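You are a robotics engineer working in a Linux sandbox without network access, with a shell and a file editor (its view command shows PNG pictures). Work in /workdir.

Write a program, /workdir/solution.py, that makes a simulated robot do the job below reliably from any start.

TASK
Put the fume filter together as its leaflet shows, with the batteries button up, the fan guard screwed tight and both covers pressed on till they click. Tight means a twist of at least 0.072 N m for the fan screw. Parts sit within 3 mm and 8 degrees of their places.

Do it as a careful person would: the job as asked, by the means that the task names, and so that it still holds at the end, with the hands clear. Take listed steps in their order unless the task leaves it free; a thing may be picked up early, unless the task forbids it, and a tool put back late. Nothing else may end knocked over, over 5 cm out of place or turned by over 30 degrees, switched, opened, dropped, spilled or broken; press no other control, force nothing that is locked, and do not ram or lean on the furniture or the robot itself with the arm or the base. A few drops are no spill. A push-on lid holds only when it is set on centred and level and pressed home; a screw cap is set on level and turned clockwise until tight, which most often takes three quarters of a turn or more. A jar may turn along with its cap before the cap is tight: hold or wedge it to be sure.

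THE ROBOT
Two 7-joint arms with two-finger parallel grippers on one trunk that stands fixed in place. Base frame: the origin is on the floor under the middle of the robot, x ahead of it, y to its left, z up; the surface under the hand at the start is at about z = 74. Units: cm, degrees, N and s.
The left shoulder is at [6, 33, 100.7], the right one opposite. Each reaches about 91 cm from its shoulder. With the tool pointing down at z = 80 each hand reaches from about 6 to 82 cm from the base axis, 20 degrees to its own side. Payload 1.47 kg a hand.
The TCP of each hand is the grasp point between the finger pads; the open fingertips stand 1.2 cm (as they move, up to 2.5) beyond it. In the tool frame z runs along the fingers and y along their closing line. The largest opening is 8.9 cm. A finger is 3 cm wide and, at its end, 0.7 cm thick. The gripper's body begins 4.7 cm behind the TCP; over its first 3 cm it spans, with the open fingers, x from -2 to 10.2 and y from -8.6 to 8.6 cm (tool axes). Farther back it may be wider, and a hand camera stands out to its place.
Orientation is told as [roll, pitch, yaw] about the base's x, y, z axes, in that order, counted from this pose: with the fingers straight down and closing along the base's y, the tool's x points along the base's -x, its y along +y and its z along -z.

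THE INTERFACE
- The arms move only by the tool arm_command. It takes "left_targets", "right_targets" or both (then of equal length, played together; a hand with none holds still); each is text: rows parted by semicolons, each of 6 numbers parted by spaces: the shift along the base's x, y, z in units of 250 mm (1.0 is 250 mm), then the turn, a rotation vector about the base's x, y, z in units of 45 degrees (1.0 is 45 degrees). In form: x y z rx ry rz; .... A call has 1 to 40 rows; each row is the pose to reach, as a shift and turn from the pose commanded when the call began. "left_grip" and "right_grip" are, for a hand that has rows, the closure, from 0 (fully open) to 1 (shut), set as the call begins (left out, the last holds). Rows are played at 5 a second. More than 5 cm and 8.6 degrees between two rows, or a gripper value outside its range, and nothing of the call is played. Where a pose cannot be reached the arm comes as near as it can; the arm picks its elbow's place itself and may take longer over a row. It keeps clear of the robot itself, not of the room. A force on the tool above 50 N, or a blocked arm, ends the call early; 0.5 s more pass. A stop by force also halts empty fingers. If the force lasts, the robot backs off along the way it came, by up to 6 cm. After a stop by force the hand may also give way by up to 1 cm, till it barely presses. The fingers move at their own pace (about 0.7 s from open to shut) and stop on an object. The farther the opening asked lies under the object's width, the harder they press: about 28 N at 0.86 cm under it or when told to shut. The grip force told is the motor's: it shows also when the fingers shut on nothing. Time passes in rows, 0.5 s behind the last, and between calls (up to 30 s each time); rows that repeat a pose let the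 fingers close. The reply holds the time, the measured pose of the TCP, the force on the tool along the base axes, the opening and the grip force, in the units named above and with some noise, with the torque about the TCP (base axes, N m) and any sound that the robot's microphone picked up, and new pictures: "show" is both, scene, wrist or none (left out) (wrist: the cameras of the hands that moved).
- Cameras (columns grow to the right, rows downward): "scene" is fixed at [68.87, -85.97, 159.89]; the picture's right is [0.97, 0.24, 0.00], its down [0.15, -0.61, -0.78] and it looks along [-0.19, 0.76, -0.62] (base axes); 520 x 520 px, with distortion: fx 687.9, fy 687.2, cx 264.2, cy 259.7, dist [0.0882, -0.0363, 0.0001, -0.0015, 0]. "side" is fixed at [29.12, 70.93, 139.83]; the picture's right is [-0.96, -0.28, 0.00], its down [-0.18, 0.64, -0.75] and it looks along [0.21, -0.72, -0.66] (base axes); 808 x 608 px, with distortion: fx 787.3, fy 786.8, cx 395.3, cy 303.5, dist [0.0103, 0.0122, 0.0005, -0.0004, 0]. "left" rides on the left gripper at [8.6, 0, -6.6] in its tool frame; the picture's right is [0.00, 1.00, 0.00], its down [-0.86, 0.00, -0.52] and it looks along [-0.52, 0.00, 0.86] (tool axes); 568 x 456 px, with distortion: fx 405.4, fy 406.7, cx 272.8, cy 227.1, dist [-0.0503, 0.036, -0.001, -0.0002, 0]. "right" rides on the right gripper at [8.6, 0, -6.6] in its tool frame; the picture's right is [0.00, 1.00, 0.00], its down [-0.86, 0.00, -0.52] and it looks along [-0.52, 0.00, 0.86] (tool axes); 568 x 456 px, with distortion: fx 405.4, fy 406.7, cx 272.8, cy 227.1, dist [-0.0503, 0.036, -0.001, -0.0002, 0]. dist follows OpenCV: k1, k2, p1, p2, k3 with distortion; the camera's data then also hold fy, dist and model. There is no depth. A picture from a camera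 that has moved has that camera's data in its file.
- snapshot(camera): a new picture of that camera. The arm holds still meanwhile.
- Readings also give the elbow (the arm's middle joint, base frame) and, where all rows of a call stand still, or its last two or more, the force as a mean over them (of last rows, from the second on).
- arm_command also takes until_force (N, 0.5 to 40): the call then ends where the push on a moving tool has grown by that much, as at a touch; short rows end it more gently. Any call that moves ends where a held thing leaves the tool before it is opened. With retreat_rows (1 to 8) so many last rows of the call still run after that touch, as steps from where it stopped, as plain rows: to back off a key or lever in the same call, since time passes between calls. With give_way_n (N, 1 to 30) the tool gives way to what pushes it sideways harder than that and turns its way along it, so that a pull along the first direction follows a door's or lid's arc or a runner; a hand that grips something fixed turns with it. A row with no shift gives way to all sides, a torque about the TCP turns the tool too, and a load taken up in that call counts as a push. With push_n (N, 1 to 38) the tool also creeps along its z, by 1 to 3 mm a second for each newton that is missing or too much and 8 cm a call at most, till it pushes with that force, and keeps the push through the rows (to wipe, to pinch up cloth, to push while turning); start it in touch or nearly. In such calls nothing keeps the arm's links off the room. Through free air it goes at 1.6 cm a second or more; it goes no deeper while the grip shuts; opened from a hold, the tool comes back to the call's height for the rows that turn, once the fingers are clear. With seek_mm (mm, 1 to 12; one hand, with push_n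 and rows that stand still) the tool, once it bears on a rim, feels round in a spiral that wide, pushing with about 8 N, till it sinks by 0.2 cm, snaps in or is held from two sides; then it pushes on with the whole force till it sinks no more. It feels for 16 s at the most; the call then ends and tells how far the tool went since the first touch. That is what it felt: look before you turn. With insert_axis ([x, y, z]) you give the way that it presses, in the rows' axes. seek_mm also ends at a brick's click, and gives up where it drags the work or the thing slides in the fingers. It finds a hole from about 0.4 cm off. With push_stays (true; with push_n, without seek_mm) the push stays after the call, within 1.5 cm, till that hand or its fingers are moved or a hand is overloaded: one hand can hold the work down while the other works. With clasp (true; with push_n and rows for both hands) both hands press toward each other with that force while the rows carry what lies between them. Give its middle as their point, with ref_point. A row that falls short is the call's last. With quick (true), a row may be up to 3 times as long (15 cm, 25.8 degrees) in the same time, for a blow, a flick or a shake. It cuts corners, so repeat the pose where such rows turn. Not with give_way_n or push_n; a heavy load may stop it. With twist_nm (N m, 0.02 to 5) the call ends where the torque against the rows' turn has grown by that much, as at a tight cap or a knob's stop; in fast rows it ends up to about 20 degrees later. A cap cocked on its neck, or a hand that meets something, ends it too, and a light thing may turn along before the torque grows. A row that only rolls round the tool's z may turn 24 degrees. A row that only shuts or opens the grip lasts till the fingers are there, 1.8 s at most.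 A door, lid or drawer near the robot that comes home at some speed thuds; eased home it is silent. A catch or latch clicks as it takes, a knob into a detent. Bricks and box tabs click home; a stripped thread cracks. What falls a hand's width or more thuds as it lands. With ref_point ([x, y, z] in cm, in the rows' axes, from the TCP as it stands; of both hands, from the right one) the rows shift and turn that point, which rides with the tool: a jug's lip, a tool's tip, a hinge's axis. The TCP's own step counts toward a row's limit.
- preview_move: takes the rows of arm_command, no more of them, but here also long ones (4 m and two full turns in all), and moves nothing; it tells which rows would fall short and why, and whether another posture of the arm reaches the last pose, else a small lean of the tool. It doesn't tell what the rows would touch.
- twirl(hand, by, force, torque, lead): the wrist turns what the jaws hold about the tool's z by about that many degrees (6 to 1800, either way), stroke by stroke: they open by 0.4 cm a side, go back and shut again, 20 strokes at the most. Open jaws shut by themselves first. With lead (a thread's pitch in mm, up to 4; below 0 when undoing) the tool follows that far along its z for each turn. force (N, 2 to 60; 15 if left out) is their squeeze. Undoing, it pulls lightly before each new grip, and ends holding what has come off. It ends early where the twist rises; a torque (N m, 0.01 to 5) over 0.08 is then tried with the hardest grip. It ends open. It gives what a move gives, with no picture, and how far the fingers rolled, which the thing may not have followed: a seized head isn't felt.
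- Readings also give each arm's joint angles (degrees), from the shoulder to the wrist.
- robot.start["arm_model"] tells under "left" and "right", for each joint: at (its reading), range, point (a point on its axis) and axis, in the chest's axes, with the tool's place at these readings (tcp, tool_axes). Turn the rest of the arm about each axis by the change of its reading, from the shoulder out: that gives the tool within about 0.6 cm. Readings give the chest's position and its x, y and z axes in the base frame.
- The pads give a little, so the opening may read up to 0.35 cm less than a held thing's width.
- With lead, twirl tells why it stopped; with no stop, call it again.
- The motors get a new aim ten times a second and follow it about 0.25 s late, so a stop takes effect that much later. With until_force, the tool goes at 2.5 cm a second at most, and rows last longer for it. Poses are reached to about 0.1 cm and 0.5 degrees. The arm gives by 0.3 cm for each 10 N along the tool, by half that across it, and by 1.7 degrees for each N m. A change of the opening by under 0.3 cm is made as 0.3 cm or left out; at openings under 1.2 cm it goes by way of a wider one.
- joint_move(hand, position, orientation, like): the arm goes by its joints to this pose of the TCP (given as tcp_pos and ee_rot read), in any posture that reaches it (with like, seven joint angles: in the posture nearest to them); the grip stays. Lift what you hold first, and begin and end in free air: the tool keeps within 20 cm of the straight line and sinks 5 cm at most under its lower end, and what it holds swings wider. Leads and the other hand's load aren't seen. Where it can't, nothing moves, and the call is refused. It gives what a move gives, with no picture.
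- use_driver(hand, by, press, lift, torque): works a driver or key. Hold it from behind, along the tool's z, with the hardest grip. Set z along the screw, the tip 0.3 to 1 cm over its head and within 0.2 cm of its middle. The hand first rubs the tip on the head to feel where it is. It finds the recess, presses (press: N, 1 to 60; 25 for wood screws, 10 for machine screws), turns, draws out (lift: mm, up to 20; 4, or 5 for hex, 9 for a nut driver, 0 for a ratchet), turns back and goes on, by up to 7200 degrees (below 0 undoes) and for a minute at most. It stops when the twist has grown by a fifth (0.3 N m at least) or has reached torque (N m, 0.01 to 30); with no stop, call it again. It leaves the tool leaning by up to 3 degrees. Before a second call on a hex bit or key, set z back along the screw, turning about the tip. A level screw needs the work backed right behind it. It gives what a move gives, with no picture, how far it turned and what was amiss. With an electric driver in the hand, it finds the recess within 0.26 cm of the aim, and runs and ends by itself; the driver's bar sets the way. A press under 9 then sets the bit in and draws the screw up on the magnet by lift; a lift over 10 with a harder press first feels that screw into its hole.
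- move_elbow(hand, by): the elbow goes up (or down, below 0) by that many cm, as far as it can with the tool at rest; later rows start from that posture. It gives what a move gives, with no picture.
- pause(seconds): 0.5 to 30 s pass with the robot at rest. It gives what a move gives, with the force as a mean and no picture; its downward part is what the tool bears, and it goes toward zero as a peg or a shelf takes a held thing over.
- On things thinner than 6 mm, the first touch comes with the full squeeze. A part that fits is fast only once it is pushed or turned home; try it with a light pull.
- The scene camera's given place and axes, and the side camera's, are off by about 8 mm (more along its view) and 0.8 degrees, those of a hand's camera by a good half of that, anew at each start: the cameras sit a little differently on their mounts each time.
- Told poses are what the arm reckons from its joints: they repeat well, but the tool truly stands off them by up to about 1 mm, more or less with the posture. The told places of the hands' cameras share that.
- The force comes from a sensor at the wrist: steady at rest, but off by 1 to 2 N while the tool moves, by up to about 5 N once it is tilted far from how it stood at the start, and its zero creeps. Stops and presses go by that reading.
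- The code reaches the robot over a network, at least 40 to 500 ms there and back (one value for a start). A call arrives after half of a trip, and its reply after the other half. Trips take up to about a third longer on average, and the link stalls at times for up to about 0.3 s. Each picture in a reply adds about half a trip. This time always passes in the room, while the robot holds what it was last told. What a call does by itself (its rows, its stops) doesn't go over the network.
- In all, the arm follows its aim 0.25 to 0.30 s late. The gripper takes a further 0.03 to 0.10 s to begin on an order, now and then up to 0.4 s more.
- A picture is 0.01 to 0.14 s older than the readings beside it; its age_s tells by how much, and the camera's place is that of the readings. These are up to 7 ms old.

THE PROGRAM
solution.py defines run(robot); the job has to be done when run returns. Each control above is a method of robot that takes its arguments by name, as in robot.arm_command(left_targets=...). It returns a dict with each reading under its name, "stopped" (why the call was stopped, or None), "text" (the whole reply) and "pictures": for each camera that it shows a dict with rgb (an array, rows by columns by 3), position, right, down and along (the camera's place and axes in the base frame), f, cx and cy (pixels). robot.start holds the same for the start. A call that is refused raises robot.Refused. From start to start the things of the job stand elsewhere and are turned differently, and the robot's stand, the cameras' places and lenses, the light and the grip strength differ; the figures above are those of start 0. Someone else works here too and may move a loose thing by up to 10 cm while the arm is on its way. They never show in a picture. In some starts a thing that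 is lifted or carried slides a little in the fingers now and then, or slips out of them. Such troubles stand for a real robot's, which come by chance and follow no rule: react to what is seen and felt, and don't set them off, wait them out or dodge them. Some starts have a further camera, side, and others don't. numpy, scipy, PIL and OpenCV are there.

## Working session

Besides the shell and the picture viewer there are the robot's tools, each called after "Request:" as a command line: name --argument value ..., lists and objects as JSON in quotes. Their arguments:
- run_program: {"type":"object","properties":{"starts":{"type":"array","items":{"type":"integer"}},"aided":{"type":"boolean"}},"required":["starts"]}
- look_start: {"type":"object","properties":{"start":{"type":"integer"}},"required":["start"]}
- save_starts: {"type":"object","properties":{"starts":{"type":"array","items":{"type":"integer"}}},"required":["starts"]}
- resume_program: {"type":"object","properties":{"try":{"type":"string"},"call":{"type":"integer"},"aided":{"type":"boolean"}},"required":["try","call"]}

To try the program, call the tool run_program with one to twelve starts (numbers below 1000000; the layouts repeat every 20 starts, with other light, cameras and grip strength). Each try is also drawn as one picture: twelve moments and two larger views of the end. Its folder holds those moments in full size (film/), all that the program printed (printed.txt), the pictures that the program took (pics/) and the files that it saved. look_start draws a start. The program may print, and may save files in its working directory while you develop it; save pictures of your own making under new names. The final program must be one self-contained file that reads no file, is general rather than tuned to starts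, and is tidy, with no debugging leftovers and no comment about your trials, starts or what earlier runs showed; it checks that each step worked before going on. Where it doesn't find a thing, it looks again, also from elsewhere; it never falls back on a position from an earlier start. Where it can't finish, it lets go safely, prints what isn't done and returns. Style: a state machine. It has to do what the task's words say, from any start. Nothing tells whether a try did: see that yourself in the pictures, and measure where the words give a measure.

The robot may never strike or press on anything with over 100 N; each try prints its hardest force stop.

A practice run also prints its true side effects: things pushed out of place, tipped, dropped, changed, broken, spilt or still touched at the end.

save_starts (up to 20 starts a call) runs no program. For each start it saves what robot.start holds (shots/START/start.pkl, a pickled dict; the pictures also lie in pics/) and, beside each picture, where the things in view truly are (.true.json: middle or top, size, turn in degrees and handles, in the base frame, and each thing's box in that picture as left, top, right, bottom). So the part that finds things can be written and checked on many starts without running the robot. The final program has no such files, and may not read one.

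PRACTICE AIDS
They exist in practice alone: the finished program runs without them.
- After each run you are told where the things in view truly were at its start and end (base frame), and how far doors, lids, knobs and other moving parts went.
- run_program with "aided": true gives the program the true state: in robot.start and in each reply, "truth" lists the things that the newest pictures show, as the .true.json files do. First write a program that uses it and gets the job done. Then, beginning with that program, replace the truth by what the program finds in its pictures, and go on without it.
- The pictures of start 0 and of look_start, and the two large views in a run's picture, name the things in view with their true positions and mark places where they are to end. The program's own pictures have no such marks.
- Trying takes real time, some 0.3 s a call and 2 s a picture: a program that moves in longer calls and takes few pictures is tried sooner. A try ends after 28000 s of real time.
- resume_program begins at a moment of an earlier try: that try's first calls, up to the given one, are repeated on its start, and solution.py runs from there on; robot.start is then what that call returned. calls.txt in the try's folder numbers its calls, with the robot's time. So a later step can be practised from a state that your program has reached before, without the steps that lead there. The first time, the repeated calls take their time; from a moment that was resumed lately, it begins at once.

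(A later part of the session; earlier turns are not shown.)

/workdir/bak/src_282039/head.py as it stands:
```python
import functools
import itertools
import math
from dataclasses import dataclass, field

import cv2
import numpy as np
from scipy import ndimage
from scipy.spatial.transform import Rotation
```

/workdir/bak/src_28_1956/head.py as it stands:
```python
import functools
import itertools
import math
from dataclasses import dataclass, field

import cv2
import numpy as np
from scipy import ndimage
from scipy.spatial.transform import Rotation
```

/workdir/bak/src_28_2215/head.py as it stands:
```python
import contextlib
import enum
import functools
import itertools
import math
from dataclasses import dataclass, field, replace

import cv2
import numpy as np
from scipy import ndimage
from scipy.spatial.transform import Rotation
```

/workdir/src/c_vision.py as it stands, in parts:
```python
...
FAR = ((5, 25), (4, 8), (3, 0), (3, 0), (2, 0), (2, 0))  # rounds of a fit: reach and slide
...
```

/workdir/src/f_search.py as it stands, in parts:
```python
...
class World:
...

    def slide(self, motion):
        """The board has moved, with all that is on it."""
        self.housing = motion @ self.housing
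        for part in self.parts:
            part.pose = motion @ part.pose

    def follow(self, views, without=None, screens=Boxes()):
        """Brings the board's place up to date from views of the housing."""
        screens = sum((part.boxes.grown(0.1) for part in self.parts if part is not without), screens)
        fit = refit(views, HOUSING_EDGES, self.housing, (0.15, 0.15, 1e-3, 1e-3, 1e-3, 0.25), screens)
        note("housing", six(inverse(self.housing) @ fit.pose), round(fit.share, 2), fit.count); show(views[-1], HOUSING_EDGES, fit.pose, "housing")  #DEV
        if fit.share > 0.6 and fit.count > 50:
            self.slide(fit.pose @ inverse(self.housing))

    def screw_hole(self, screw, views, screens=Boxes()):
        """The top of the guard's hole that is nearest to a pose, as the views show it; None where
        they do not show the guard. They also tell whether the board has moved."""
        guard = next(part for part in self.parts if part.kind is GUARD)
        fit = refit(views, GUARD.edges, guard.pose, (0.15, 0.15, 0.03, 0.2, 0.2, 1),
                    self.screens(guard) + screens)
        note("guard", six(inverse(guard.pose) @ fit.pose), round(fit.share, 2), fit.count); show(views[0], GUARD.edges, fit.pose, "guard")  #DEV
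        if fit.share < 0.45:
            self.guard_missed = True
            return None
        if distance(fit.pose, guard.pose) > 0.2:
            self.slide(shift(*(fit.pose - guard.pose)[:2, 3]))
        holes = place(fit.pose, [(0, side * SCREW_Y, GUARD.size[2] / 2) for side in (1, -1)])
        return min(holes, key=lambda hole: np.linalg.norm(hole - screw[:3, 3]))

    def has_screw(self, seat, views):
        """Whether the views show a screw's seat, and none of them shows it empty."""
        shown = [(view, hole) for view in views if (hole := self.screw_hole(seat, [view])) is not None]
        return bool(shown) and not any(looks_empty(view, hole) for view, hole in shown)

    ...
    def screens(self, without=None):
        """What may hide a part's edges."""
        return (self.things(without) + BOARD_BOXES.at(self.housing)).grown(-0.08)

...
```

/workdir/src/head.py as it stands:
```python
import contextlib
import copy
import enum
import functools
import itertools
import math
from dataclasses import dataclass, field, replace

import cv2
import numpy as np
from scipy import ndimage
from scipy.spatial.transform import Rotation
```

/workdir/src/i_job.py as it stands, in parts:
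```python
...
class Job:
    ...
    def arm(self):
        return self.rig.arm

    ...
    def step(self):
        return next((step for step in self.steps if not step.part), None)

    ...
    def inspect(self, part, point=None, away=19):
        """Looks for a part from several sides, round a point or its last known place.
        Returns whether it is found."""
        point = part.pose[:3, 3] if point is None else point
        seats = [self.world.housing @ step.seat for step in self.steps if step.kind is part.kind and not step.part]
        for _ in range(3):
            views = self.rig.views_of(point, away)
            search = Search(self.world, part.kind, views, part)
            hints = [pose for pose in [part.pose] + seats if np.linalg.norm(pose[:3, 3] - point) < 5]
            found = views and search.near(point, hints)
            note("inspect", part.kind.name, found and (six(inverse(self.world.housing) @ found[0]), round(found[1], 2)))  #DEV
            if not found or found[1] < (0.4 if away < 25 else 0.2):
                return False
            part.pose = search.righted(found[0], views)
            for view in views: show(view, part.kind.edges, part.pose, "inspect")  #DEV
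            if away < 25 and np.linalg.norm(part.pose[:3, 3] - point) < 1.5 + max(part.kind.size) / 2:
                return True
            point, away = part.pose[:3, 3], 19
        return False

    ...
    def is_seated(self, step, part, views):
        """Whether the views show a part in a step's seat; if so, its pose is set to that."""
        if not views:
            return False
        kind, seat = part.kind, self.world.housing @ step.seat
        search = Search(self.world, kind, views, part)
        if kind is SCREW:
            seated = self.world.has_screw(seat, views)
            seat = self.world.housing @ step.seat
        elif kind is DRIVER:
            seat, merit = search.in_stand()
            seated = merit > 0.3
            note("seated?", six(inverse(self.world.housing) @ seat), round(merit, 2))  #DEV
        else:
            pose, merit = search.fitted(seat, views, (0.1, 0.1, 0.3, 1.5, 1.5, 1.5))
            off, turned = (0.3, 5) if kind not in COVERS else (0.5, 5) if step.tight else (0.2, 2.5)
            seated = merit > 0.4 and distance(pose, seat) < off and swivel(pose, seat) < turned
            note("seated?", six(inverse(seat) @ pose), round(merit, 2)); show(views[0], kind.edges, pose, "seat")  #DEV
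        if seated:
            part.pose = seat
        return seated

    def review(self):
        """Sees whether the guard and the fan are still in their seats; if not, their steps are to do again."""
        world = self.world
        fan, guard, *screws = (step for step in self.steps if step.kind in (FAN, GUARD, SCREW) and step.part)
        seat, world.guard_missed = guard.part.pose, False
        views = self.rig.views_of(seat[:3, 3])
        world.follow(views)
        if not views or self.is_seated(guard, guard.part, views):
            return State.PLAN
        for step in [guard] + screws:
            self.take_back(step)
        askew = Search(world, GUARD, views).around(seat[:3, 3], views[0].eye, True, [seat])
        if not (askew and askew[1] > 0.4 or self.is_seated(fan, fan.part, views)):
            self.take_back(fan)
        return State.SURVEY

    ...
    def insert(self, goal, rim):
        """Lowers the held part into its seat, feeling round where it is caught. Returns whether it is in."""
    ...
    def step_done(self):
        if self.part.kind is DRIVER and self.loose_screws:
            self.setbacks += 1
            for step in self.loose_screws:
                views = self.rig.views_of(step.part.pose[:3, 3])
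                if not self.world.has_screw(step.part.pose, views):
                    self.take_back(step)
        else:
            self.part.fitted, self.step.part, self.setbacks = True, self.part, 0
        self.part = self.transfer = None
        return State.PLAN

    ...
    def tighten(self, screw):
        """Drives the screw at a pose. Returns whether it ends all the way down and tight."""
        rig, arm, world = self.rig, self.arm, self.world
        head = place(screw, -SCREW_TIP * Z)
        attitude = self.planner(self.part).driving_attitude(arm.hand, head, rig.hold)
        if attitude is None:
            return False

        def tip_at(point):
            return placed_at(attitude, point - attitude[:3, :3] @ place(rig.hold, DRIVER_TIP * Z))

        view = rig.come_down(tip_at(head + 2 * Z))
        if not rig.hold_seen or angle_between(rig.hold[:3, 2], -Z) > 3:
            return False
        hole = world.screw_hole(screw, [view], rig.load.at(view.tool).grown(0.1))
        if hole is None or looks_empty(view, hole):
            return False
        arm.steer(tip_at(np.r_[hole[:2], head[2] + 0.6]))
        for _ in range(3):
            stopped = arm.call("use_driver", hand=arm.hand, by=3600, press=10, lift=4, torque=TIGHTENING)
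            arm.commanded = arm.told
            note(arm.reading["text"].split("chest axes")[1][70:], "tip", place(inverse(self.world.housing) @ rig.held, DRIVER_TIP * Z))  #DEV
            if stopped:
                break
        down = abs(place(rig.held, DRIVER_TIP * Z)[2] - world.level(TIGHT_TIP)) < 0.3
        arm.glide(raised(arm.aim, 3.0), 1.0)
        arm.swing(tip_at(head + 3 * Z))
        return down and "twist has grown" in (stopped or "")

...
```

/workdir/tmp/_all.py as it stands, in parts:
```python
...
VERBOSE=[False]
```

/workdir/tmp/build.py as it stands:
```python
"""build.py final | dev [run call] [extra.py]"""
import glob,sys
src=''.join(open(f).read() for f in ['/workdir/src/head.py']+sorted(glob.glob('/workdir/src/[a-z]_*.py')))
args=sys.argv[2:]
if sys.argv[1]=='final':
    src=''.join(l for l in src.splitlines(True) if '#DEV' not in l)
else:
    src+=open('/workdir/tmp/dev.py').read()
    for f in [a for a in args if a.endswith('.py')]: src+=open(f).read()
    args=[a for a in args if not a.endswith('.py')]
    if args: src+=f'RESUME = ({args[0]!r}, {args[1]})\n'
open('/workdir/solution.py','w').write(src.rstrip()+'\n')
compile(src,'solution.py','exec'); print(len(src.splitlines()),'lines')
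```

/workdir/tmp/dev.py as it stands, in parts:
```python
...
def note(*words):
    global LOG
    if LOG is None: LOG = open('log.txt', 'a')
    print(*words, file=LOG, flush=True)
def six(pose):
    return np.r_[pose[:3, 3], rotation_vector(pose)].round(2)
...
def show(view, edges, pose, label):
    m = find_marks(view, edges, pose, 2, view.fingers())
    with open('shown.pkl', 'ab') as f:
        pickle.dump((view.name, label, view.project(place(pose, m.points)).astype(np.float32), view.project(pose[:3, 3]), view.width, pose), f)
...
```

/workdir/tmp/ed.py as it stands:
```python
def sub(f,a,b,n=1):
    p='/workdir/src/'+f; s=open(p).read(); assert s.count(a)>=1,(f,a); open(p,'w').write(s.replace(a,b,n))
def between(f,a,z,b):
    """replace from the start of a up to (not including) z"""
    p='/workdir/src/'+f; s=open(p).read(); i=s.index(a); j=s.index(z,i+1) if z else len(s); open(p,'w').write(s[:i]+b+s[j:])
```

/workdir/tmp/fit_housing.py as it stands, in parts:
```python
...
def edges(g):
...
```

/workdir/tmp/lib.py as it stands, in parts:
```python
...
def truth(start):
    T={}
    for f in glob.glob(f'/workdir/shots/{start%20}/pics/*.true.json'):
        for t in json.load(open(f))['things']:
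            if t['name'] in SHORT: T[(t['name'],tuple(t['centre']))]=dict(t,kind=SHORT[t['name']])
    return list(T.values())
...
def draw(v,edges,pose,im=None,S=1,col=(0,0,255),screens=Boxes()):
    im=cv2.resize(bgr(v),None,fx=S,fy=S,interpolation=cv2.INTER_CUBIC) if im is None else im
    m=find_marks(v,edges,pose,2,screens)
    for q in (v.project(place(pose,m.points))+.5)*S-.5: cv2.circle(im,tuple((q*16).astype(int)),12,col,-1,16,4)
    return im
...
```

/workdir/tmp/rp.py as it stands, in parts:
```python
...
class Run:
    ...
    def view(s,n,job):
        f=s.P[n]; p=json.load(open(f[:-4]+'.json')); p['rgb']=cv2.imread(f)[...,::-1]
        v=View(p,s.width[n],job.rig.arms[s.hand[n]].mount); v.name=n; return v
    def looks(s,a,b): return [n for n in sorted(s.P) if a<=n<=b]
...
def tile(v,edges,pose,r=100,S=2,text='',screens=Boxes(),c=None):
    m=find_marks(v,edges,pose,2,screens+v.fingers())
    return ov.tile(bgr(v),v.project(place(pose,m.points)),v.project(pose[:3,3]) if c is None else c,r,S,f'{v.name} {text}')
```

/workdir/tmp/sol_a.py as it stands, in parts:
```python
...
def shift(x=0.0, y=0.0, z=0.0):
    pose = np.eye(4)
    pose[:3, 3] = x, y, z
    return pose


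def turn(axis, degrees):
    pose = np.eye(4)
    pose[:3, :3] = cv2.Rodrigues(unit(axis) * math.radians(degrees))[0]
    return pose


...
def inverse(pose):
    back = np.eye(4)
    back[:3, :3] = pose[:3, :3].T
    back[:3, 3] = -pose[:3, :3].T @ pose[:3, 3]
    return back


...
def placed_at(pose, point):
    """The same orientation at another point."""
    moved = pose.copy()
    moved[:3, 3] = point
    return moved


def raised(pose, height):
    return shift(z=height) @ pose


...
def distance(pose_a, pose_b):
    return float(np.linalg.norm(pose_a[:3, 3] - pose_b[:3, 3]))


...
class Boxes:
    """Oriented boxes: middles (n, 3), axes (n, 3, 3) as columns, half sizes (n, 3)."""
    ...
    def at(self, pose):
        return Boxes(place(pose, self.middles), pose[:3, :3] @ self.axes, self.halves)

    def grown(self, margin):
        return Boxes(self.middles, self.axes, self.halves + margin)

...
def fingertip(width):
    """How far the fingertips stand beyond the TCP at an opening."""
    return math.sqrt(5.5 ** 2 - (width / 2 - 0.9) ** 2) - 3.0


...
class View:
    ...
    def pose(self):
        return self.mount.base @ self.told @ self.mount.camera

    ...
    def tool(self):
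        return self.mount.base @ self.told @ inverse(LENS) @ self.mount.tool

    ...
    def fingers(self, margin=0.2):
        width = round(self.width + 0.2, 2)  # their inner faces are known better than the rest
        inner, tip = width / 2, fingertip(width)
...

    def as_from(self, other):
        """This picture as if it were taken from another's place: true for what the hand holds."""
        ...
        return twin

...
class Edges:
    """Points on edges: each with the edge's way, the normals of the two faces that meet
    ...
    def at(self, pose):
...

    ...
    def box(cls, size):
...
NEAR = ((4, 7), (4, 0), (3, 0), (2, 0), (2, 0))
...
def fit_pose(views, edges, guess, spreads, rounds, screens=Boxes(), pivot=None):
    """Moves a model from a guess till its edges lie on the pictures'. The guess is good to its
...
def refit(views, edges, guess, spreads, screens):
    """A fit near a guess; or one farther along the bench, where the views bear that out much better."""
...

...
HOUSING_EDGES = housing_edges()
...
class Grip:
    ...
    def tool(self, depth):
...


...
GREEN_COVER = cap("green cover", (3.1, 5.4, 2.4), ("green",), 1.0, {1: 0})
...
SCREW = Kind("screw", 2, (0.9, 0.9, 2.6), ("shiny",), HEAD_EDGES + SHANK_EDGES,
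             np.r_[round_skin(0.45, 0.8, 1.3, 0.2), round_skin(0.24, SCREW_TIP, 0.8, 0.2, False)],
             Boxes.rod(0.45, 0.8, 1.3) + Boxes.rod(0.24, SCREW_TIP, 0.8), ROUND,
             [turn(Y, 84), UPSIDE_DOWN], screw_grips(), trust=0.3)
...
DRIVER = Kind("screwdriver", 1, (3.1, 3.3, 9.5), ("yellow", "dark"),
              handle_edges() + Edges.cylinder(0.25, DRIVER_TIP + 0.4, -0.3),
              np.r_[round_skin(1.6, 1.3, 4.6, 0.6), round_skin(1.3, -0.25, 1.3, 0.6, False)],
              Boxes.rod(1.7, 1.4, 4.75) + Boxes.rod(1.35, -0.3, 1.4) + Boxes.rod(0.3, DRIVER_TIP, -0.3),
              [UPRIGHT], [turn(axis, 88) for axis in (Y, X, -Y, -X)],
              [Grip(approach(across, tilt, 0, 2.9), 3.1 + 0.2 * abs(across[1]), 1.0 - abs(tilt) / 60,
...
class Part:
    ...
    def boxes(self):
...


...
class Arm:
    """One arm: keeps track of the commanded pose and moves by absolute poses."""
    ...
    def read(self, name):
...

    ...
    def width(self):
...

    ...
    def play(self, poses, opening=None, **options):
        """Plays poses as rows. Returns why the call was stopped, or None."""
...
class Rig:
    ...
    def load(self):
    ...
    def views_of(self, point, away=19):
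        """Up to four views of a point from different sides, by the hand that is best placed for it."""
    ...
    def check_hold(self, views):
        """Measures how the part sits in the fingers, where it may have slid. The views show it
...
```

```bash
cd /workdir; cat > tmp/x_cover.py <<'E'

def tell(arm, label):
    r = arm.robot.snapshot(camera='scene')
    T = {t['name']: t for t in r.get('truth', [])}
    c, h = T.get(COVER_NAME), T.get('fume filter housing')
    print(label, 'tcp', arm.read('tcp_pos'), arm.read('ee_rot'), 'f', arm.read('force'), 'tq', arm.read('wrist_torque'), arm.sounds, '| cover', c and (c['centre'], c.get('yaw'), c.get('tilt')), '| housing', h and h['centre'])
COVER_NAME = 'blue cartridge cover'
def press(self, pushes):
    tell(self, 'rim')
    for push in (6, 10, 14, 18, 24, 30, 38):
        self.play([self.aim] * 8, push_n=push, give_way_n=1.5)
        tell(self, f'push {push}')
        if 'snap' in self.sounds: break
    raise SystemExit
Arm.press = press
_run = run
def run(robot):
    try: _run(robot)
    except SystemExit: pass
E
python3 tmp/build.py dev 024_start25 471 tmp/x_cover.py
```

```text
2510 lines
```

Request:
resume_program --try "024_start25" --call 471 --aided true

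```text
start 25: the program ran to its end; ended at 1018 s after 25 calls; force stops 0; side effects: fume housing is still touched; fume cartridge cover is still touched; picture: runs/029_start25/film.png
truly, at the start (base frame, cm): green battery middle [36.1, 10.5, 74.9], turned -90.0 degrees; green battery middle [42.7, 28.6, 77.5], turned 99.0 degrees; yellow dust filter middle [55.5, 29.0, 77.5], turned -90.0 degrees; carbon cartridge middle [52.6, 20.6, 77.5], turned 71.0 degrees; carbon cartridge middle [69.3, 17.6, 77.5], turned 94.0 degrees; filter fan middle [67.6, -14.6, 75.6], turned -168.0 degrees; fan guard middle [64.6, -29.6, 75.3], turned -114.0 degrees; fan screw middle [54.8, 6.5, 75.2], turned -121.0 degrees; fan screw middle [46.6, 6.3, 75.2], turned -126.0 degrees; green battery cover middle [66.9, 27.7, 76.1], turned -94.0 degrees; blue cartridge cover middle [40.8, 20.3, 76.1], turned -174.0 degrees; stubby screwdriver middle [52.0, -23.7, 79.7], turned 95.0 degrees; folded teal t-shirt middle [57.7, 54.1, 76.9], turned -89.0 degrees; folded teal t-shirt middle [59.4, 54.6, 74.9], turned -91.0 degrees; fume filter parts board middle [56.0, 2.5, 75.9], turned -90.0 degrees; fume filter housing middle [61.5, 2.5, 76.9], turned -90.0 degrees
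truly, at the end (base frame, cm): green battery middle [60.3, 9.7, 77.9], turned -14.0 degrees; green battery middle [62.6, 9.7, 77.9], turned 99.0 degrees; yellow dust filter middle [61.4, 6.7, 77.9], turned -90.0 degrees; carbon cartridge middle [61.4, 2.6, 77.9], turned 90.0 degrees; carbon cartridge middle [61.4, 4.8, 77.9], turned 90.0 degrees; filter fan middle [61.4, -3.2, 79.2], turned -90.0 degrees; fan guard middle [61.4, -3.2, 79.8], turned 90.0 degrees; fan screw middle [58.7, -3.2, 79.4], turned 177.0 degrees; fan screw middle [64.1, -3.2, 79.4], turned -101.0 degrees; green battery cover middle [66.9, 27.5, 76.1], turned -94.0 degrees; blue cartridge cover middle [61.7, 4.8, 80.1], turned 90.0 degrees; fume filter housing middle [61.4, 2.3, 76.9], turned -90.0 degrees; fume filter parts board middle [56.0, 2.3, 75.9], turned -90.0 degrees; fume filter leaflet middle [86.1, 2.6, 87.3], turned -91.0 degrees; stubby screwdriver middle [52.0, -23.6, 79.7], turned 100.0 degrees; folded teal t-shirt middle [57.7, 54.1, 76.9], turned -89.0 degrees
rim tcp [61.5, 4.65, 81.68] [0.0, -0.7, -89.8] f [0.4, 0.1, -0.1] tq [-0.04, 0.1, 0.01]  | cover ([61.5, 4.7, 80.1], 90.0, 1) | housing [61.4, 2.3, 76.9]
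push 6 tcp [61.59, 4.68, 81.65] [0.2, 0.0, -89.7] f [-0.2, -0.6, 5.7] tq [0.0, 0.14, 0.01]  | cover ([61.6, 4.8, 80.1], 90.0, 0) | housing [61.4, 2.3, 76.9]
push 10 tcp [61.67, 4.71, 81.68] [0.2, 0.0, -89.8] f [-0.6, -0.8, 10.5] tq [0.0, 0.12, 0.11]  | cover ([61.7, 4.8, 80.1], 90.0, 0) | housing [61.4, 2.3, 76.9]
push 14 tcp [61.68, 4.72, 81.68] [0.2, 0.1, -89.8] f [0.6, -0.2, 13.2] tq [-0.14, 0.1, -0.02]  | cover ([61.7, 4.8, 80.1], 90.0, 0) | housing [61.4, 2.3, 76.9]
push 18 tcp [61.68, 4.72, 81.67] [0.2, 0.0, -89.8] f [-1.3, -1.0, 18.1] tq [-0.04, 0.1, -0.03]  | cover ([61.7, 4.8, 80.1], 90.0, 0) | housing [61.4, 2.3, 76.9]
push 24 tcp [61.68, 4.72, 81.66] [0.5, 0.1, -89.8] f [-0.9, -0.3, 24.6] tq [-0.11, 0.17, -0.04]  | cover ([61.7, 4.8, 80.1], 90.0, 0) | housing [61.4, 2.3, 76.9]
push 30 tcp [61.67, 4.75, 81.2] [0.6, 0.4, -89.8] f [0.1, -0.1, 26.8] tq [-0.08, 0.23, -0.03]  | cover ([61.7, 4.8, 80.1], 90.0, 0) | housing [61.4, 2.3, 76.9]
push 38 tcp [61.64, 4.74, 80.66] [0.0, 0.0, -89.8] f [-2.0, -0.7, 37.3] tq [-0.17, -0.05, -0.08]  | cover ([61.7, 4.8, 80.1], 90.0, 0) | housing [61.4, 2.3, 76.9]
```

```bash
cd /workdir; ls runs/029_start25/pics | head -8; cat tmp/ov.py; cat > tmp/t_i1.py <<'E'
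from rp import *
R=Run('028_start25'); 
tiles=[]
for call,n in ((471,475),(509,513)):
    job=R.job(call); W=job.world; R.width.setdefault(n,job.arm.width); v=R.view(n,job); part=job.part; load=job.rig.load.at(v.tool).grown(.1)
    print('housing',six(W.housing))
    for name in ('plain','parts'):
        E=HOUSING_EDGES
        if name=='parts':
            for p in W.parts:
                if p.fitted and p.kind not in (SCREW,DRIVER): E=E+p.kind.edges.at(inverse(W.housing)@p.pose)
            scr=W.screens(part)+load
        else: scr=sum((p.boxes.grown(0.1) for p in W.parts if p is not part), load)
        fit=refit([v],E,W.housing,(0.15,0.15,1e-3,1e-3,1e-3,0.25),scr)
        print(name,six(fit.pose),round(fit.share,2),fit.count)
        tiles.append(draw(v,E,fit.pose,screens=scr+v.fingers()))
cv2.imwrite('/workdir/tmp/m.png',np.vstack([np.hstack(tiles[:2]),np.hstack(tiles[2:])]))
E
cd tmp; python3 t_i1.py
```

```text
528_right.json
528_right.png
530_right.json
530_right.png
537_scene.json
537_scene.png
539_scene.json
539_scene.png
"""ov.py run calls(a-b or a,b) [labels] [radius] [scale]: overlay crops"""
import sys,pickle,glob,cv2,numpy as np
def items(run):
    with open(f'/workdir/runs/{run}/shown.pkl','rb') as f:
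        while True:
            try: yield pickle.load(f)
            except EOFError: return
def pics(run):
    import re,os
    looks=[int(m.group(1)) for l in open(f'/workdir/runs/{run}/log.txt') for m in [re.match(r'  #(\d+) look',l)] if m]
    files=sorted((f for f in glob.glob(f'/workdir/runs/{run}/pics/*.png') if not os.path.basename(f).startswith('000_')),key=lambda f:int(os.path.basename(f).split('_')[0]))
    return dict(zip(looks,files[-len(looks):]))
def tile(im,pts,c,r,S,text):
    c=np.round(c if c is not None else (284,260)).astype(int); c=np.clip(c,r,np.array(im.shape[1::-1])-r)
    a=cv2.resize(im[c[1]-r:c[1]+r,c[0]-r:c[0]+r],None,fx=S,fy=S,interpolation=cv2.INTER_CUBIC); a=(255*(a/255.)**.75).astype(np.uint8)
    for q in (pts-(c-r)+.5)*S-.5: cv2.circle(a,tuple((q*16).astype(int)),12,(0,0,255),-1,16,4)
    cv2.putText(a,text,(3,14),0,.45,(0,255,255),1,16); return a
def grid(T,out='/workdir/tmp/m.png',W=1300):
    n=max(1,min(len(T),W//T[0].shape[1])); T=T+[np.zeros_like(T[0])]*(-len(T)%n)
    cv2.imwrite(out,np.vstack([np.hstack(T[i:i+n]) for i in range(0,len(T),n)]))
if __name__=='__main__':
    T=[]; r=int(sys.argv[1]); S=float(sys.argv[2])
    for spec in sys.argv[3:]:
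        run,calls,*lab=spec.split(':'); P=pics(run)
        want=set()
        for c in calls.split(','): a,*b=map(int,c.split('-')); want|=set(range(a,(b or [a])[0]+1))
        seen=set()
        for n,label,pts,c,*_ in items(run):
            if n in want and (not lab or label in lab[0].split(',')): T.append(tile(cv2.imread(P[n]),pts,c,r,S,f'{run[9:]} {n} {label}')); seen.add(n)
        if not lab or 'raw' in lab[0]: T+=[tile(cv2.imread(P[n]),np.zeros((0,2)),None,r,S,f'{run[9:]} {n}') for n in sorted(want) if n in P and n not in seen]
    grid(T)
housing [ 61.53   2.52  78.5    0.01  -0.07 -89.94]
plain [ 61.46   2.55  78.5    0.01  -0.07 -89.92] 0.86 80
parts [ 61.46   2.5   78.5    0.01  -0.07 -89.91] 0.43 186
housing [ 61.46   2.55  78.5    0.01  -0.07 -89.92]
plain [ 61.31   2.55  78.5    0.01  -0.07 -90.05] 0.99 75
parts [ 61.32   2.63  78.5    0.01  -0.07 -90.  ] 0.68 164
```

View /workdir/tmp/m.png

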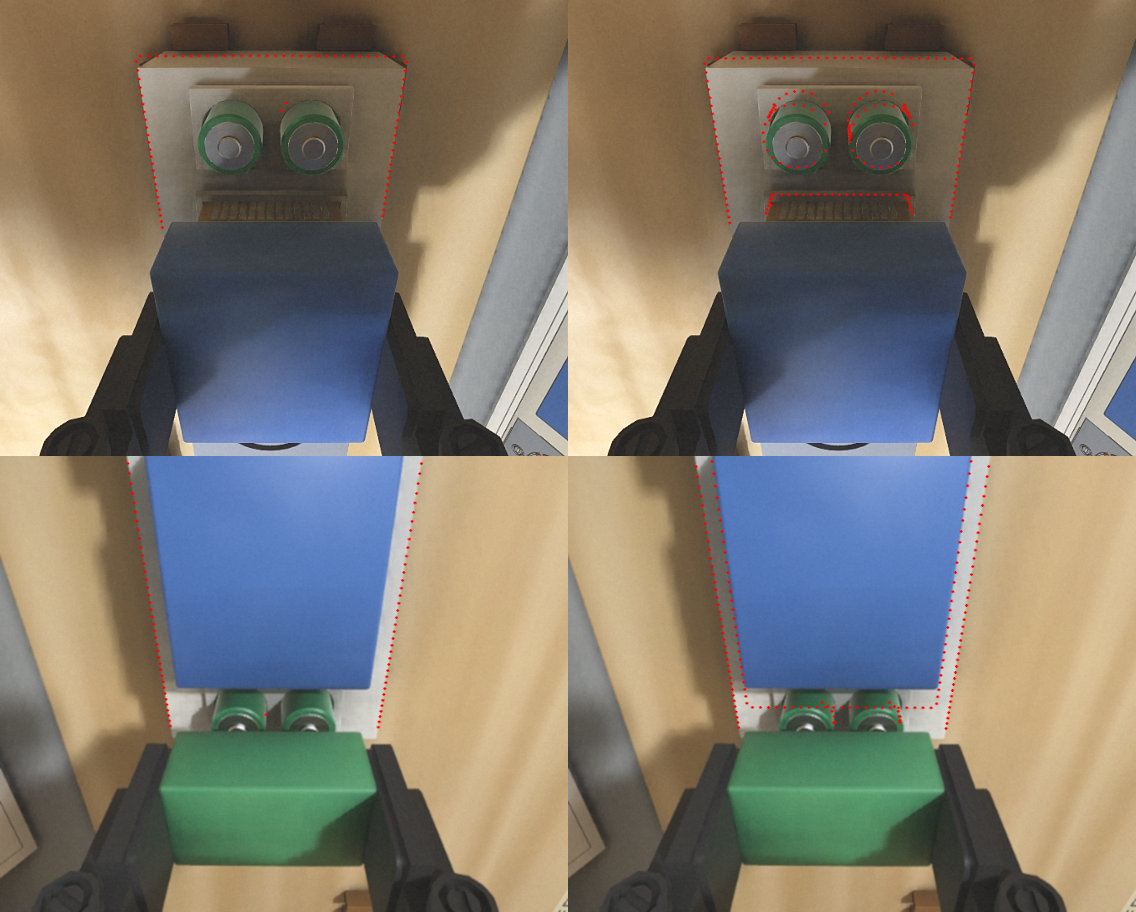

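```bash
cd /workdir/tmp; cat > t_i2.py <<'E'
from rp import *
R=Run('028_start25'); job=R.job(509); rig=job.rig
print([ (t['name'],t['size']) for t in truth(5) if 'cover' in t['name']])
vs=[R.view(n,job) for n in (511,513)]; v=vs[-1]
firm=v.tool@rig.hold; VERBOSE[0]=True; rig.check_hold(vs); slid=v.tool@rig.hold
T=[tile(v,GREEN_COVER.edges,p,150,2,c=np.array([280,330])) for p in (firm,slid)]
cv2.imwrite('m.png',np.hstack(T))
E
python3 t_i2.py; grep -h "^hold .*cover" ../runs/02[2-8]*/log.txt
```

```text
[('green battery cover', [3.1, 5.4, 2.4]), ('blue cartridge cover', [6.7, 5.7, 2.4])]
hold green cover [-0.28  0.    0.26 -0.13 -1.75  0.13] 0.68 0.94 138
hold blue cover [ 0.02 -0.01  0.01 -0.04 -0.    0.02] 0.6 0.66 86
hold green cover [-0.05 -0.    0.    0.01 -0.61  0.01] 0.85 0.94 64
hold green cover [-0.13 -0.    0.03 -0.03 -0.97  0.01] 0.6 0.72 62
hold blue cover [-0.03 -0.    0.02 -0.    0.09  0.01] 0.7 0.7 160
hold green cover [-0.47  0.    0.27 -0.23 -1.93  0.2 ] 0.73 0.94 140
hold green cover [ 0.    0.   -0.   -0.05  0.14  0.03] 0.94 0.97 140
hold green cover [-0.12  0.01  0.09  0.03  0.45 -0.02] 0.65 0.68 136
hold blue cover [-0.   -0.    0.04  0.15  0.28 -0.05] 0.77 0.77 222
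hold blue cover [-0.12 -0.   -0.02  0.05 -0.13  0.  ] 0.6 0.88 162
hold blue cover [-0.08  0.    0.    0.01  0.06 -0.08] 0.78 0.78 170
hold blue cover [-0.03 -0.    0.01 -0.13  0.41 -0.11] 0.83 0.81 174
hold blue cover [-0.08  0.   -0.01 -0.02  0.05  0.06] 0.72 0.8 172
hold blue cover [-0.1   0.    0.   -0.12  0.26  0.12] 0.67 0.77 170
hold blue cover [-0.02  0.    0.03 -0.1   0.38  0.09] 0.75 0.79 172
hold blue cover [-0.    0.    0.03 -0.17  0.68  0.05] 0.93 0.94 222
hold green cover [-0.09  0.    0.1  -0.01  0.66  0.  ] 0.93 0.95 136
hold blue cover [-0.   -0.    0.04  0.15  0.27 -0.05] 0.77 0.77 222
hold green cover [-0.28  0.    0.26 -0.13 -1.75  0.13] 0.68 0.94 138
```

View /workdir/tmp/m.png

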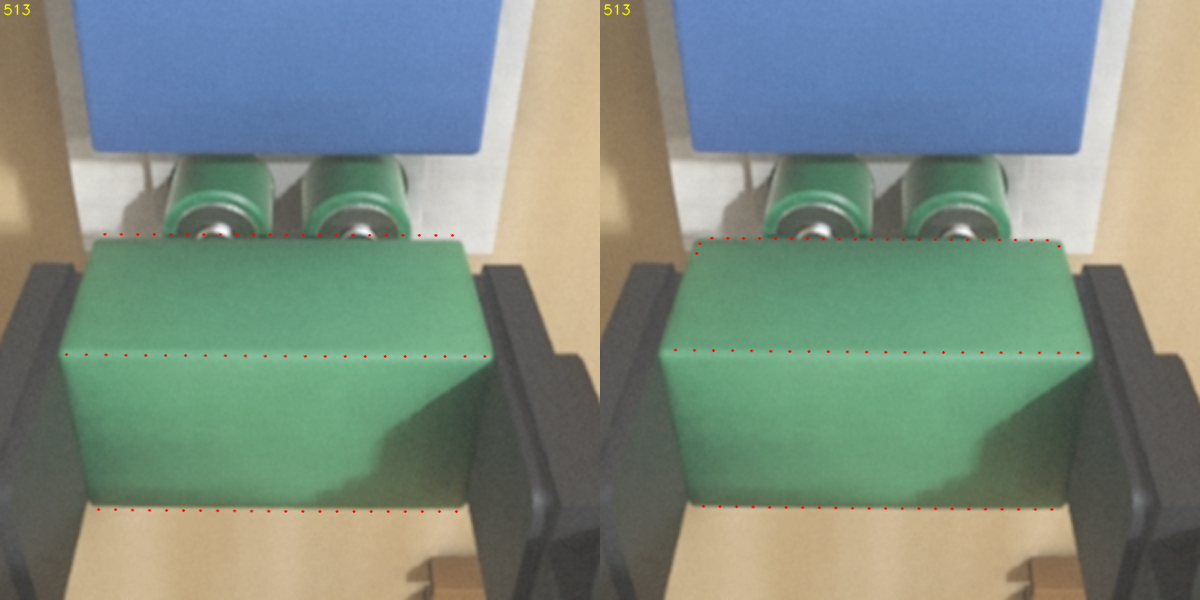

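```bash
cd /workdir; grep "^hold" runs/02[2-4]*/log.txt | grep -v "hold screw " | sed 's/runs\///; s/\/log.txt:hold//' | python3 -c "
import sys,re
import numpy as np
for l in sys.stdin:
    v=np.array(re.search(r'\[(.*)\]',l).group(1).split(),float)
    if abs(v[0])>.13 or abs(v[2])>.08 or abs(v[4])>1.5: print(re.sub(r' +',' ',l.strip()))
"; grep -h "^hold" runs/02[2-4]*/log.txt | grep -vc "hold screw "
```

```text
022_start0 battery [ 0.43 -0. -0.05 0.03 10.34 -0. ] 0.33 0.5 56
022_start0 battery [-0.22 0.01 -0.17 0.01 -3.57 -0. ] 0.28 0.44 49
022_start0 battery [ -0.42 0.01 0.11 0.01 -10.36 -0. ] 0.14 0.5 44
022_start0 battery [ -0.23 -0.02 -0.18 0.07 -10.36 0.01] 0.37 0.72 42
022_start0 carbon cartridge [ 0.05 -0. 0.1 0.06 1.79 -0.1 ] 0.79 0.92 74
022_start13 fan guard [-0.07 -0.01 0.09 0.13 -0.28 -0.2 ] 0.83 0.86 324
022_start4 battery [ -0.33 0.01 -0.11 0.12 -11.53 0.01] 0.33 0.8 45
022_start4 battery [ -0.16 -0. -0.21 0.09 -10.43 0.03] 0.2 0.85 42
022_start4 battery [ -0.26 -0.02 -0.11 0.18 -10.24 0.01] 0.31 0.76 46
022_start4 battery [ -0.15 0. -0.24 0.08 -12.14 0.02] 0.5 0.63 43
022_start4 battery [-0.26 -0.03 -0.07 0.15 -9.06 0.01] 0.39 0.69 46
022_start4 battery [-0.16 0. -0.12 0.08 -8.19 0.02] 0.23 0.83 41
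022_start4 battery [-0.11 0.01 -0.22 0.01 -9.42 0.01] 0.19 0.91 33
022_start4 battery [-0.23 0.01 -0.14 0.02 -8.91 0. ] 0.37 0.52 44
022_start4 battery [-0.17 0.01 -0.21 -0.01 -9.2 -0. ] 0.41 0.68 41
022_start4 battery [-0.02 0.02 -0.21 0. -8.8 0. ] 0.38 0.62 44
022_start4 battery [-0.34 -0.03 0.2 -0.01 -7.34 -0. ] 0.47 0.63 42
022_start4 battery [ -0.35 -0.01 -0.15 0.13 -12.06 0.01] 0.39 0.79 44
022_start4 battery [ -0.19 0. -0.26 0.05 -13.05 0.02] 0.35 0.91 33
022_start9 battery [-0.16 -0.03 0.11 0.09 -0.37 0. ] 0.51 0.75 45
022_start9 fan [-0.14 -0.02 0.03 -0.05 -0.13 -0.08] 0.65 0.69 171
023_start24 battery [ 0.05 -0.03 0.1 0.34 -0.38 0. ] 0.57 0.82 126
023_start24 fan [ 0.03 0. 0.1 -0.23 0.65 0.14] 0.57 0.58 366
023_start24 screwdriver [-0.06 -0.03 -0.15 0.1 0.29 -0.01] 0.4 0.55 192
023_start24 screwdriver [ 0.16 -0.06 0.89 0.26 -0.4 -0. ] 0.16 0.46 248
023_start24 screwdriver [-0.37 0.02 0.54 0.2 -0.19 -0.01] 0.44 0.6 238
023_start24 screwdriver [ 0.2 -0.05 1.11 0.13 -3.23 -0. ] 0.17 0.48 232
024_start21 screwdriver [-0.17 0.01 -0.11 -0.14 -5.37 -0.02] 0.46 0.64 192
024_start21 green cover [-0.47 0. 0.27 -0.23 -1.93 0.2 ] 0.73 0.94 140
024_start21 green cover [-0.12 0.01 0.09 0.03 0.45 -0.02] 0.65 0.68 136
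024_start25 battery [-0.14 -0.05 0.24 0.2 1.25 -0. ] 0.46 0.62 128
024_start25 carbon cartridge [ 0.16 -0.01 -0.03 0.01 -1.1 -0.03] 0.72 0.95 160
024_start34 battery [-0.51 -0.03 0.6 0.16 2.5 -0. ] 0.52 0.69 116
024_start34 battery [-0.14 -0. -0. -0.1 -0.26 -0. ] 0.78 0.85 116
024_start34 battery [-0.23 0.03 0.13 -0.07 1.16 0.12] 0.47 0.71 52
024_start34 battery [ 0.1 -0.06 0.01 0.09 -5.58 -0.08] 0.55 0.78 64
024_start36 fan [-0.19 -0. 0.04 -0.2 -0.17 0.44] 0.74 0.74 350
024_start42 battery [-0.15 -0.03 0.25 0.28 0.25 -0. ] 0.6 0.77 118
024_start42 carbon cartridge [-0.22 0. 0.01 -0.11 -0.15 0.08] 0.67 0.81 160
024_start42 fan [-0.15 -0. 0.03 -0.13 -0.16 -0.11] 0.51 0.54 352
024_start53 battery [-0.06 0.02 0.1 -0.35 -0.43 0. ] 0.49 0.73 120
024_start53 yellow filter [ 0.02 0. -0.09 -0.1 -1.28 0.08] 0.69 0.95 160
024_start53 screwdriver [-0.15 0. -0.17 -0.06 -0.8 -0.01] 0.24 0.59 246
024_start53 green cover [-0.09 0. 0.1 -0.01 0.66 0. ] 0.93 0.95 136
159
```

```bash
cd /workdir/tmp; cat > t_i3.py <<'E'
from rp import *
R=Run('028_start25')
for call,ns in ((471,(473,475)),(509,(511,513))):
    job=R.job(call); rig=job.rig
    for n in ns: R.width.setdefault(n,job.arm.width)
    vs=[R.view(n,job) for n in ns]; v=vs[-1]; vs=[o.as_from(v) for o in vs]; g=v.tool@rig.hold; k=rig.part.kind
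    for s in (.02,.05,.08,.11,.14):
        E=Edges.box(np.array(k.size)-s); pv=placed_at(v.tool,g[:3,3])
        a=fit_pose(vs,E,g,(0.1,0.03,0.01,0.2,0.3,0.2),NEAR[1:],pivot=pv)
        print(k.name,s,six(inverse(pv)@a.pose@inverse(g)@pv),round(a.share,2))
job=R.job(501); W=job.world; p=job.part; vs=[R.view(n,job) for n in R.looks(492,501)]
for s in (.02,.05,.08,.11,.14):
    a=fit_pose(vs,Edges.box(np.array(p.kind.size)-s),p.pose,(.4,.4,.15,2,2,5),NEAR,W.screens(p)); print(s,six(inverse(W.housing)@a.pose),round(a.share,2))
E
python3 t_i3.py
```

```text
blue cover 0.02 [ 0.01 -0.    0.02  0.14  0.45 -0.05] 0.76
blue cover 0.05 [ 0.04 -0.   -0.    0.15  0.11 -0.05] 0.77
blue cover 0.08 [ 0.07 -0.01 -0.02  0.12 -0.25 -0.1 ] 0.72
blue cover 0.11 [ 0.05  0.03 -0.02  0.11 -0.57  0.02] 0.54
blue cover 0.14 [ 0.02  0.06 -0.01  0.12 -0.79  0.14] 0.46
green cover 0.02 [ 0.01  0.    0.01 -0.07  1.46  0.07] 0.7
green cover 0.05 [-0.05 -0.    0.   -0.07  0.29  0.07] 0.65
green cover 0.08 [-0.03 -0.    0.   -0.07  0.73  0.07] 0.99
green cover 0.11 [ 0.01  0.01 -0.01 -0.03 -1.    0.04] 0.82
green cover 0.14 [ 0.03 -0.03  0.   -0.11 -0.49  0.11] 0.59
0.02 [-24.59   5.32  -2.52   1.51  -0.56 175.74] 0.88
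0.05 [-24.58   5.33  -2.49   0.96  -0.32 175.96] 0.85
0.08 [-24.58   5.34  -2.48   0.85   0.22 175.91] 0.68
0.11 [-24.59   5.35  -2.42   5.17  -0.15 175.69] 0.53
0.14 [-24.6    5.36  -2.38   7.4   -0.3  175.58] 0.48
```

```bash
cd /workdir; python3 - <<'E'
import sys; sys.path.insert(0,'tmp')
from ed import *
between('c_vision.py','def refit(',None,'''def refit(views, edges, guess, spreads, screens):
    """The best fit near a guess or farther along the bench, where the views bear that out better."""
    best = fit_pose(views, edges, guess, spreads, NEAR, screens)
    fits = [fit_pose(views, edges, best.pose @ shift(along), spreads, NEAR[1:], screens)
            for along in (-0.3, 0.3, -0.6, 0.6)]
    fits.append(fit_pose(views, edges, guess, np.multiply(spreads, (5, 5, 1, 1, 1, 4)), FAR, screens))
    return max([best] + fits, key=lambda fit: fit.share - 0.04 * min(2.0, distance(fit.pose, guess)))
''')
between('f_search.py','    def follow(self','    def screw_hole(','''    def follow(self, views, without=None, screens=Boxes()):
        """Brings the board's place up to date from views of the housing and of what is fitted to it."""
        edges = sum((part.kind.edges.at(inverse(self.housing) @ part.pose) for part in self.parts
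                     if part.fitted and part.kind not in (SCREW, DRIVER) and part is not without), HOUSING_EDGES)
        fit = refit(views, edges, self.housing, (0.15, 0.15, 1e-3, 1e-3, 1e-3, 0.25), self.screens(without) + screens)
        note("housing", six(inverse(self.housing) @ fit.pose), round(fit.share, 2), fit.count); show(views[-1], edges, fit.pose, "housing")  #DEV
        if fit.share > 0.5 and fit.count > 50:
            self.slide(fit.pose @ inverse(self.housing))

''')
between('h_arm.py','        pivot = placed_at(view.tool, guess[:3, 3])','        note("hold"','''        pivot = view.tool @ shift(z=fingertip(self.arm.width) - 0.8)
        if kind is SCREW:
            fit = fit_pose(views, kind.edges, guess, (0.01, 0.01, 0.15, 0.1, 0.1, 0.1), NEAR[1:], pivot=guess)
            firm = slid = fit  #DEV
        else:
            firm = fit_pose(views, kind.edges, guess, (0.1, 0.03, 0.015, 0.2, 0.3, 0.2), NEAR[1:], pivot=pivot)
            slid = max((fit_pose(views, kind.edges, raised(pivot @ turn(Y, spin) @ inverse(pivot) @ guess, -sag),
                                 (0.01, 0.03, 0.3, 0.2, 5, 0.2), NEAR, pivot=pivot)
                        for sag in (0, 0.3, 0.7) for spin in (0, -8, 8)), key=lambda fit: fit.share)
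            fit = slid if slid.share > firm.share + 0.15 else firm
''')
E
cd tmp; cat > t_i4.py <<'E'
from rp import *
import time
R=Run('028_start25'); VERBOSE[0]=True
for call,ns in ((471,[475]),(485,[486]),(509,[513]),(530,[531]),(531,R.looks(532,540))):
    job=R.job(call); W=job.world
    for n in ns: R.width.setdefault(n,job.arm.width)
    vs=[R.view(n,job) for n in ns]; t=time.time()
    if job.rig.part: job.rig.arm.reading[job.arm.hand+'_grip_width']=vs[0].width; job.rig.check_hold(vs); W.follow(vs,job.part,job.rig.load.at(vs[0].tool).grown(.1))
    else: job.part.pose=W.housing@job.step.seat; W.follow(vs)
    print(call,six(W.housing),round(time.time()-t,1))
E
python3 t_i4.py
```

```text
hold blue cover [ 0.   -0.    0.03  0.08  0.32 -0.06] 0.72 0.75 111
housing [ 0.29 -0.08  0.   -0.   -0.   -0.05] 0.71 138
471 [ 61.45   2.22  78.5    0.01  -0.07 -89.99] 0.5
housing [ 0.63 -0.2  -0.   -0.   -0.   -0.35] 0.77 545
485 [ 61.26   1.93  78.5    0.01  -0.07 -90.27] 0.5
hold green cover [ 0.06  0.    0.   -0.1  -0.    0.11] 0.73 0.76 67
housing [ 0.59 -0.15 -0.   -0.   -0.   -0.11] 0.76 198
509 [ 61.31   1.96  78.5    0.01  -0.07 -90.03] 0.3
housing [ 0.56 -0.18 -0.    0.    0.    0.01] 0.95 153
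530 [ 61.12   1.99  78.5    0.01  -0.07 -90.04] 0.2
housing [ 0.55 -0.2  -0.   -0.   -0.   -0.15] 0.84 1476
531 [ 61.11   2.01  78.5    0.01  -0.07 -90.2 ] 1.3
```

```bash
cd /workdir; python3 - <<'E'
import sys; sys.path.insert(0,'tmp')
from ed import *
f='f_search.py'
sub(f,'''        if distance(fit.pose, guard.pose) > 0.2:
            self.slide(shift(*(fit.pose - guard.pose)[:2, 3]))
''','')
sub(f,'''        they do not show the guard. They also tell whether the board has moved."""''','''        they do not show the guard."""''')
between(f,'    def slide(self','    def follow(','')
sub(f,'''            self.slide(fit.pose @ inverse(self.housing))
''','''            for part in self.parts:
                part.pose = fit.pose @ inverse(self.housing) @ part.pose
            self.housing = fit.pose
''')
sub(f,'''"""Brings the board's place up to date from views of the housing and of what is fitted to it."""''','''"""Brings the place of the board, with all that is on it, up to date from views of the housing."""''')
f='i_job.py'
sub(f,'''            return False
        kind, seat = part.kind, self.world.housing @ step.seat
''','''            return False
        self.world.follow(views)
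        kind, seat = part.kind, self.world.housing @ step.seat
''')
sub(f,'''            seated = self.world.has_screw(seat, views)
            seat = self.world.housing @ step.seat
''','''            seated = self.world.has_screw(seat, views)
''')
sub(f,'''        seat, world.guard_missed = guard.part.pose, False
        views = self.rig.views_of(seat[:3, 3])
        world.follow(views)
''','''        seat, world.guard_missed = guard.part.pose, False
        views = self.rig.views_of(seat[:3, 3])
''')
sub(f,'''                views = self.rig.views_of(step.part.pose[:3, 3])
                if not self.world.has_screw(step.part.pose, views):
''','''                if not self.is_seated(step, step.part, self.rig.views_of(step.part.pose[:3, 3])):
''')
sub(f,'''        hole = world.screw_hole(screw, [view], rig.load.at(view.tool).grown(0.1))
''','''        load = rig.load.at(view.tool).grown(0.1)
        world.follow([view], self.part, load)
        hole = world.screw_hole(screw, [view], load)
''')
E
sed -i 's/push_n=push, give_way_n=1.5/push_n=push/; s/(6, 10, 14, 18, 24, 30, 38)/(4, 7, 10, 14, 18, 22)/' tmp/x_cover.py; python3 tmp/build.py dev 024_start25 471 tmp/x_cover.py
```

```text
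2504 lines
```

Request:
resume_program --try "024_start25" --call 471 --aided true

```text
start 25: the program ran to its end; ended at 1016 s after 23 calls; force stops 0; side effects: fume cartridge cover is still touched; picture: runs/030_start25/film.png
truly, at the start (base frame, cm): green battery middle [36.1, 10.5, 74.9], turned -90.0 degrees; green battery middle [42.7, 28.6, 77.5], turned 99.0 degrees; yellow dust filter middle [55.5, 29.0, 77.5], turned -90.0 degrees; carbon cartridge middle [52.6, 20.6, 77.5], turned 71.0 degrees; carbon cartridge middle [69.3, 17.6, 77.5], turned 94.0 degrees; filter fan middle [67.6, -14.6, 75.6], turned -168.0 degrees; fan guard middle [64.6, -29.6, 75.3], turned -114.0 degrees; fan screw middle [54.8, 6.5, 75.2], turned -121.0 degrees; fan screw middle [46.6, 6.3, 75.2], turned -126.0 degrees; green battery cover middle [66.9, 27.7, 76.1], turned -94.0 degrees; blue cartridge cover middle [40.8, 20.3, 76.1], turned -174.0 degrees; stubby screwdriver middle [52.0, -23.7, 79.7], turned 95.0 degrees; folded teal t-shirt middle [57.7, 54.1, 76.9], turned -89.0 degrees; folded teal t-shirt middle [59.4, 54.6, 74.9], turned -91.0 degrees; fume filter parts board middle [56.0, 2.5, 75.9], turned -90.0 degrees; fume filter housing middle [61.5, 2.5, 76.9], turned -90.0 degrees
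truly, at the end (base frame, cm): green battery middle [60.4, 9.8, 77.9], turned -14.0 degrees; green battery middle [62.7, 9.8, 77.9], turned 99.0 degrees; yellow dust filter middle [61.5, 6.7, 77.9], turned -90.0 degrees; carbon cartridge middle [61.5, 2.6, 77.9], turned 90.0 degrees; carbon cartridge middle [61.5, 4.9, 77.9], turned 90.0 degrees; filter fan middle [61.5, -3.1, 79.2], turned -90.0 degrees; fan guard middle [61.5, -3.1, 79.8], turned 90.0 degrees; fan screw middle [58.8, -3.1, 79.4], turned 177.0 degrees; fan screw middle [64.2, -3.1, 79.4], turned -101.0 degrees; green battery cover middle [66.9, 27.5, 76.1], turned -94.0 degrees; blue cartridge cover middle [61.5, 4.5, 79.7], turned 90.0 degrees; fume filter housing middle [61.5, 2.4, 76.9], turned -90.0 degrees; fume filter parts board middle [56.0, 2.3, 75.9], turned -90.0 degrees; fume filter leaflet middle [86.1, 2.6, 87.3], turned -91.0 degrees; stubby screwdriver middle [52.0, -23.6, 79.7], turned 100.0 degrees; folded teal t-shirt middle [57.7, 54.1, 76.9], turned -89.0 degrees
rim tcp [61.42, 4.34, 81.4] [0.1, -0.7, -89.8] f [0.3, 0.2, 0.5] tq [-0.03, 0.05, -0.01]  | cover ([61.5, 4.4, 79.8], 90.0, 1) | housing [61.4, 2.3, 76.9]
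push 4 tcp [61.43, 4.35, 81.38] [0.1, -0.5, -89.8] f [-1.2, -0.9, 3.4] tq [0.04, 0.07, -0.01]  | cover ([61.5, 4.4, 79.8], 90.0, 1) | housing [61.4, 2.3, 76.9]
push 7 tcp [61.45, 4.35, 81.36] [0.2, -0.4, -89.8] f [-1.7, -0.6, 6.8] tq [0.04, 0.1, -0.03]  | cover ([61.5, 4.4, 79.8], 90.0, 0) | housing [61.4, 2.3, 76.9]
push 10 tcp [61.46, 4.36, 81.36] [0.2, -0.3, -89.8] f [-3.1, -1.3, 9.5] tq [0.03, 0.12, -0.04]  | cover ([61.5, 4.4, 79.8], 90.0, 0) | housing [61.5, 2.3, 76.9]
push 14 tcp [61.53, 4.38, 81.37] [0.3, -0.3, -89.9] f [-4.6, -3.2, 14.7] tq [-0.04, 0.2, -0.05]  | cover ([61.5, 4.5, 79.8], 90.0, 0) | housing [61.5, 2.3, 76.9]
push 18 tcp [61.55, 4.41, 81.35] [0.4, -0.4, -89.9] f [-6.3, -4.2, 17.7] tq [-0.09, 0.23, -0.08]  | cover ([61.6, 4.5, 79.8], 90.0, 0) | housing [61.5, 2.3, 76.9]
push 22 tcp [61.52, 4.4, 81.27] [0.3, -0.3, -89.9] f [-8.9, -5.9, 22.0] tq [-0.06, 0.26, -0.09] snap | cover ([61.5, 4.5, 79.7], 90.0, 0) | housing [61.5, 2.4, 76.9]
```

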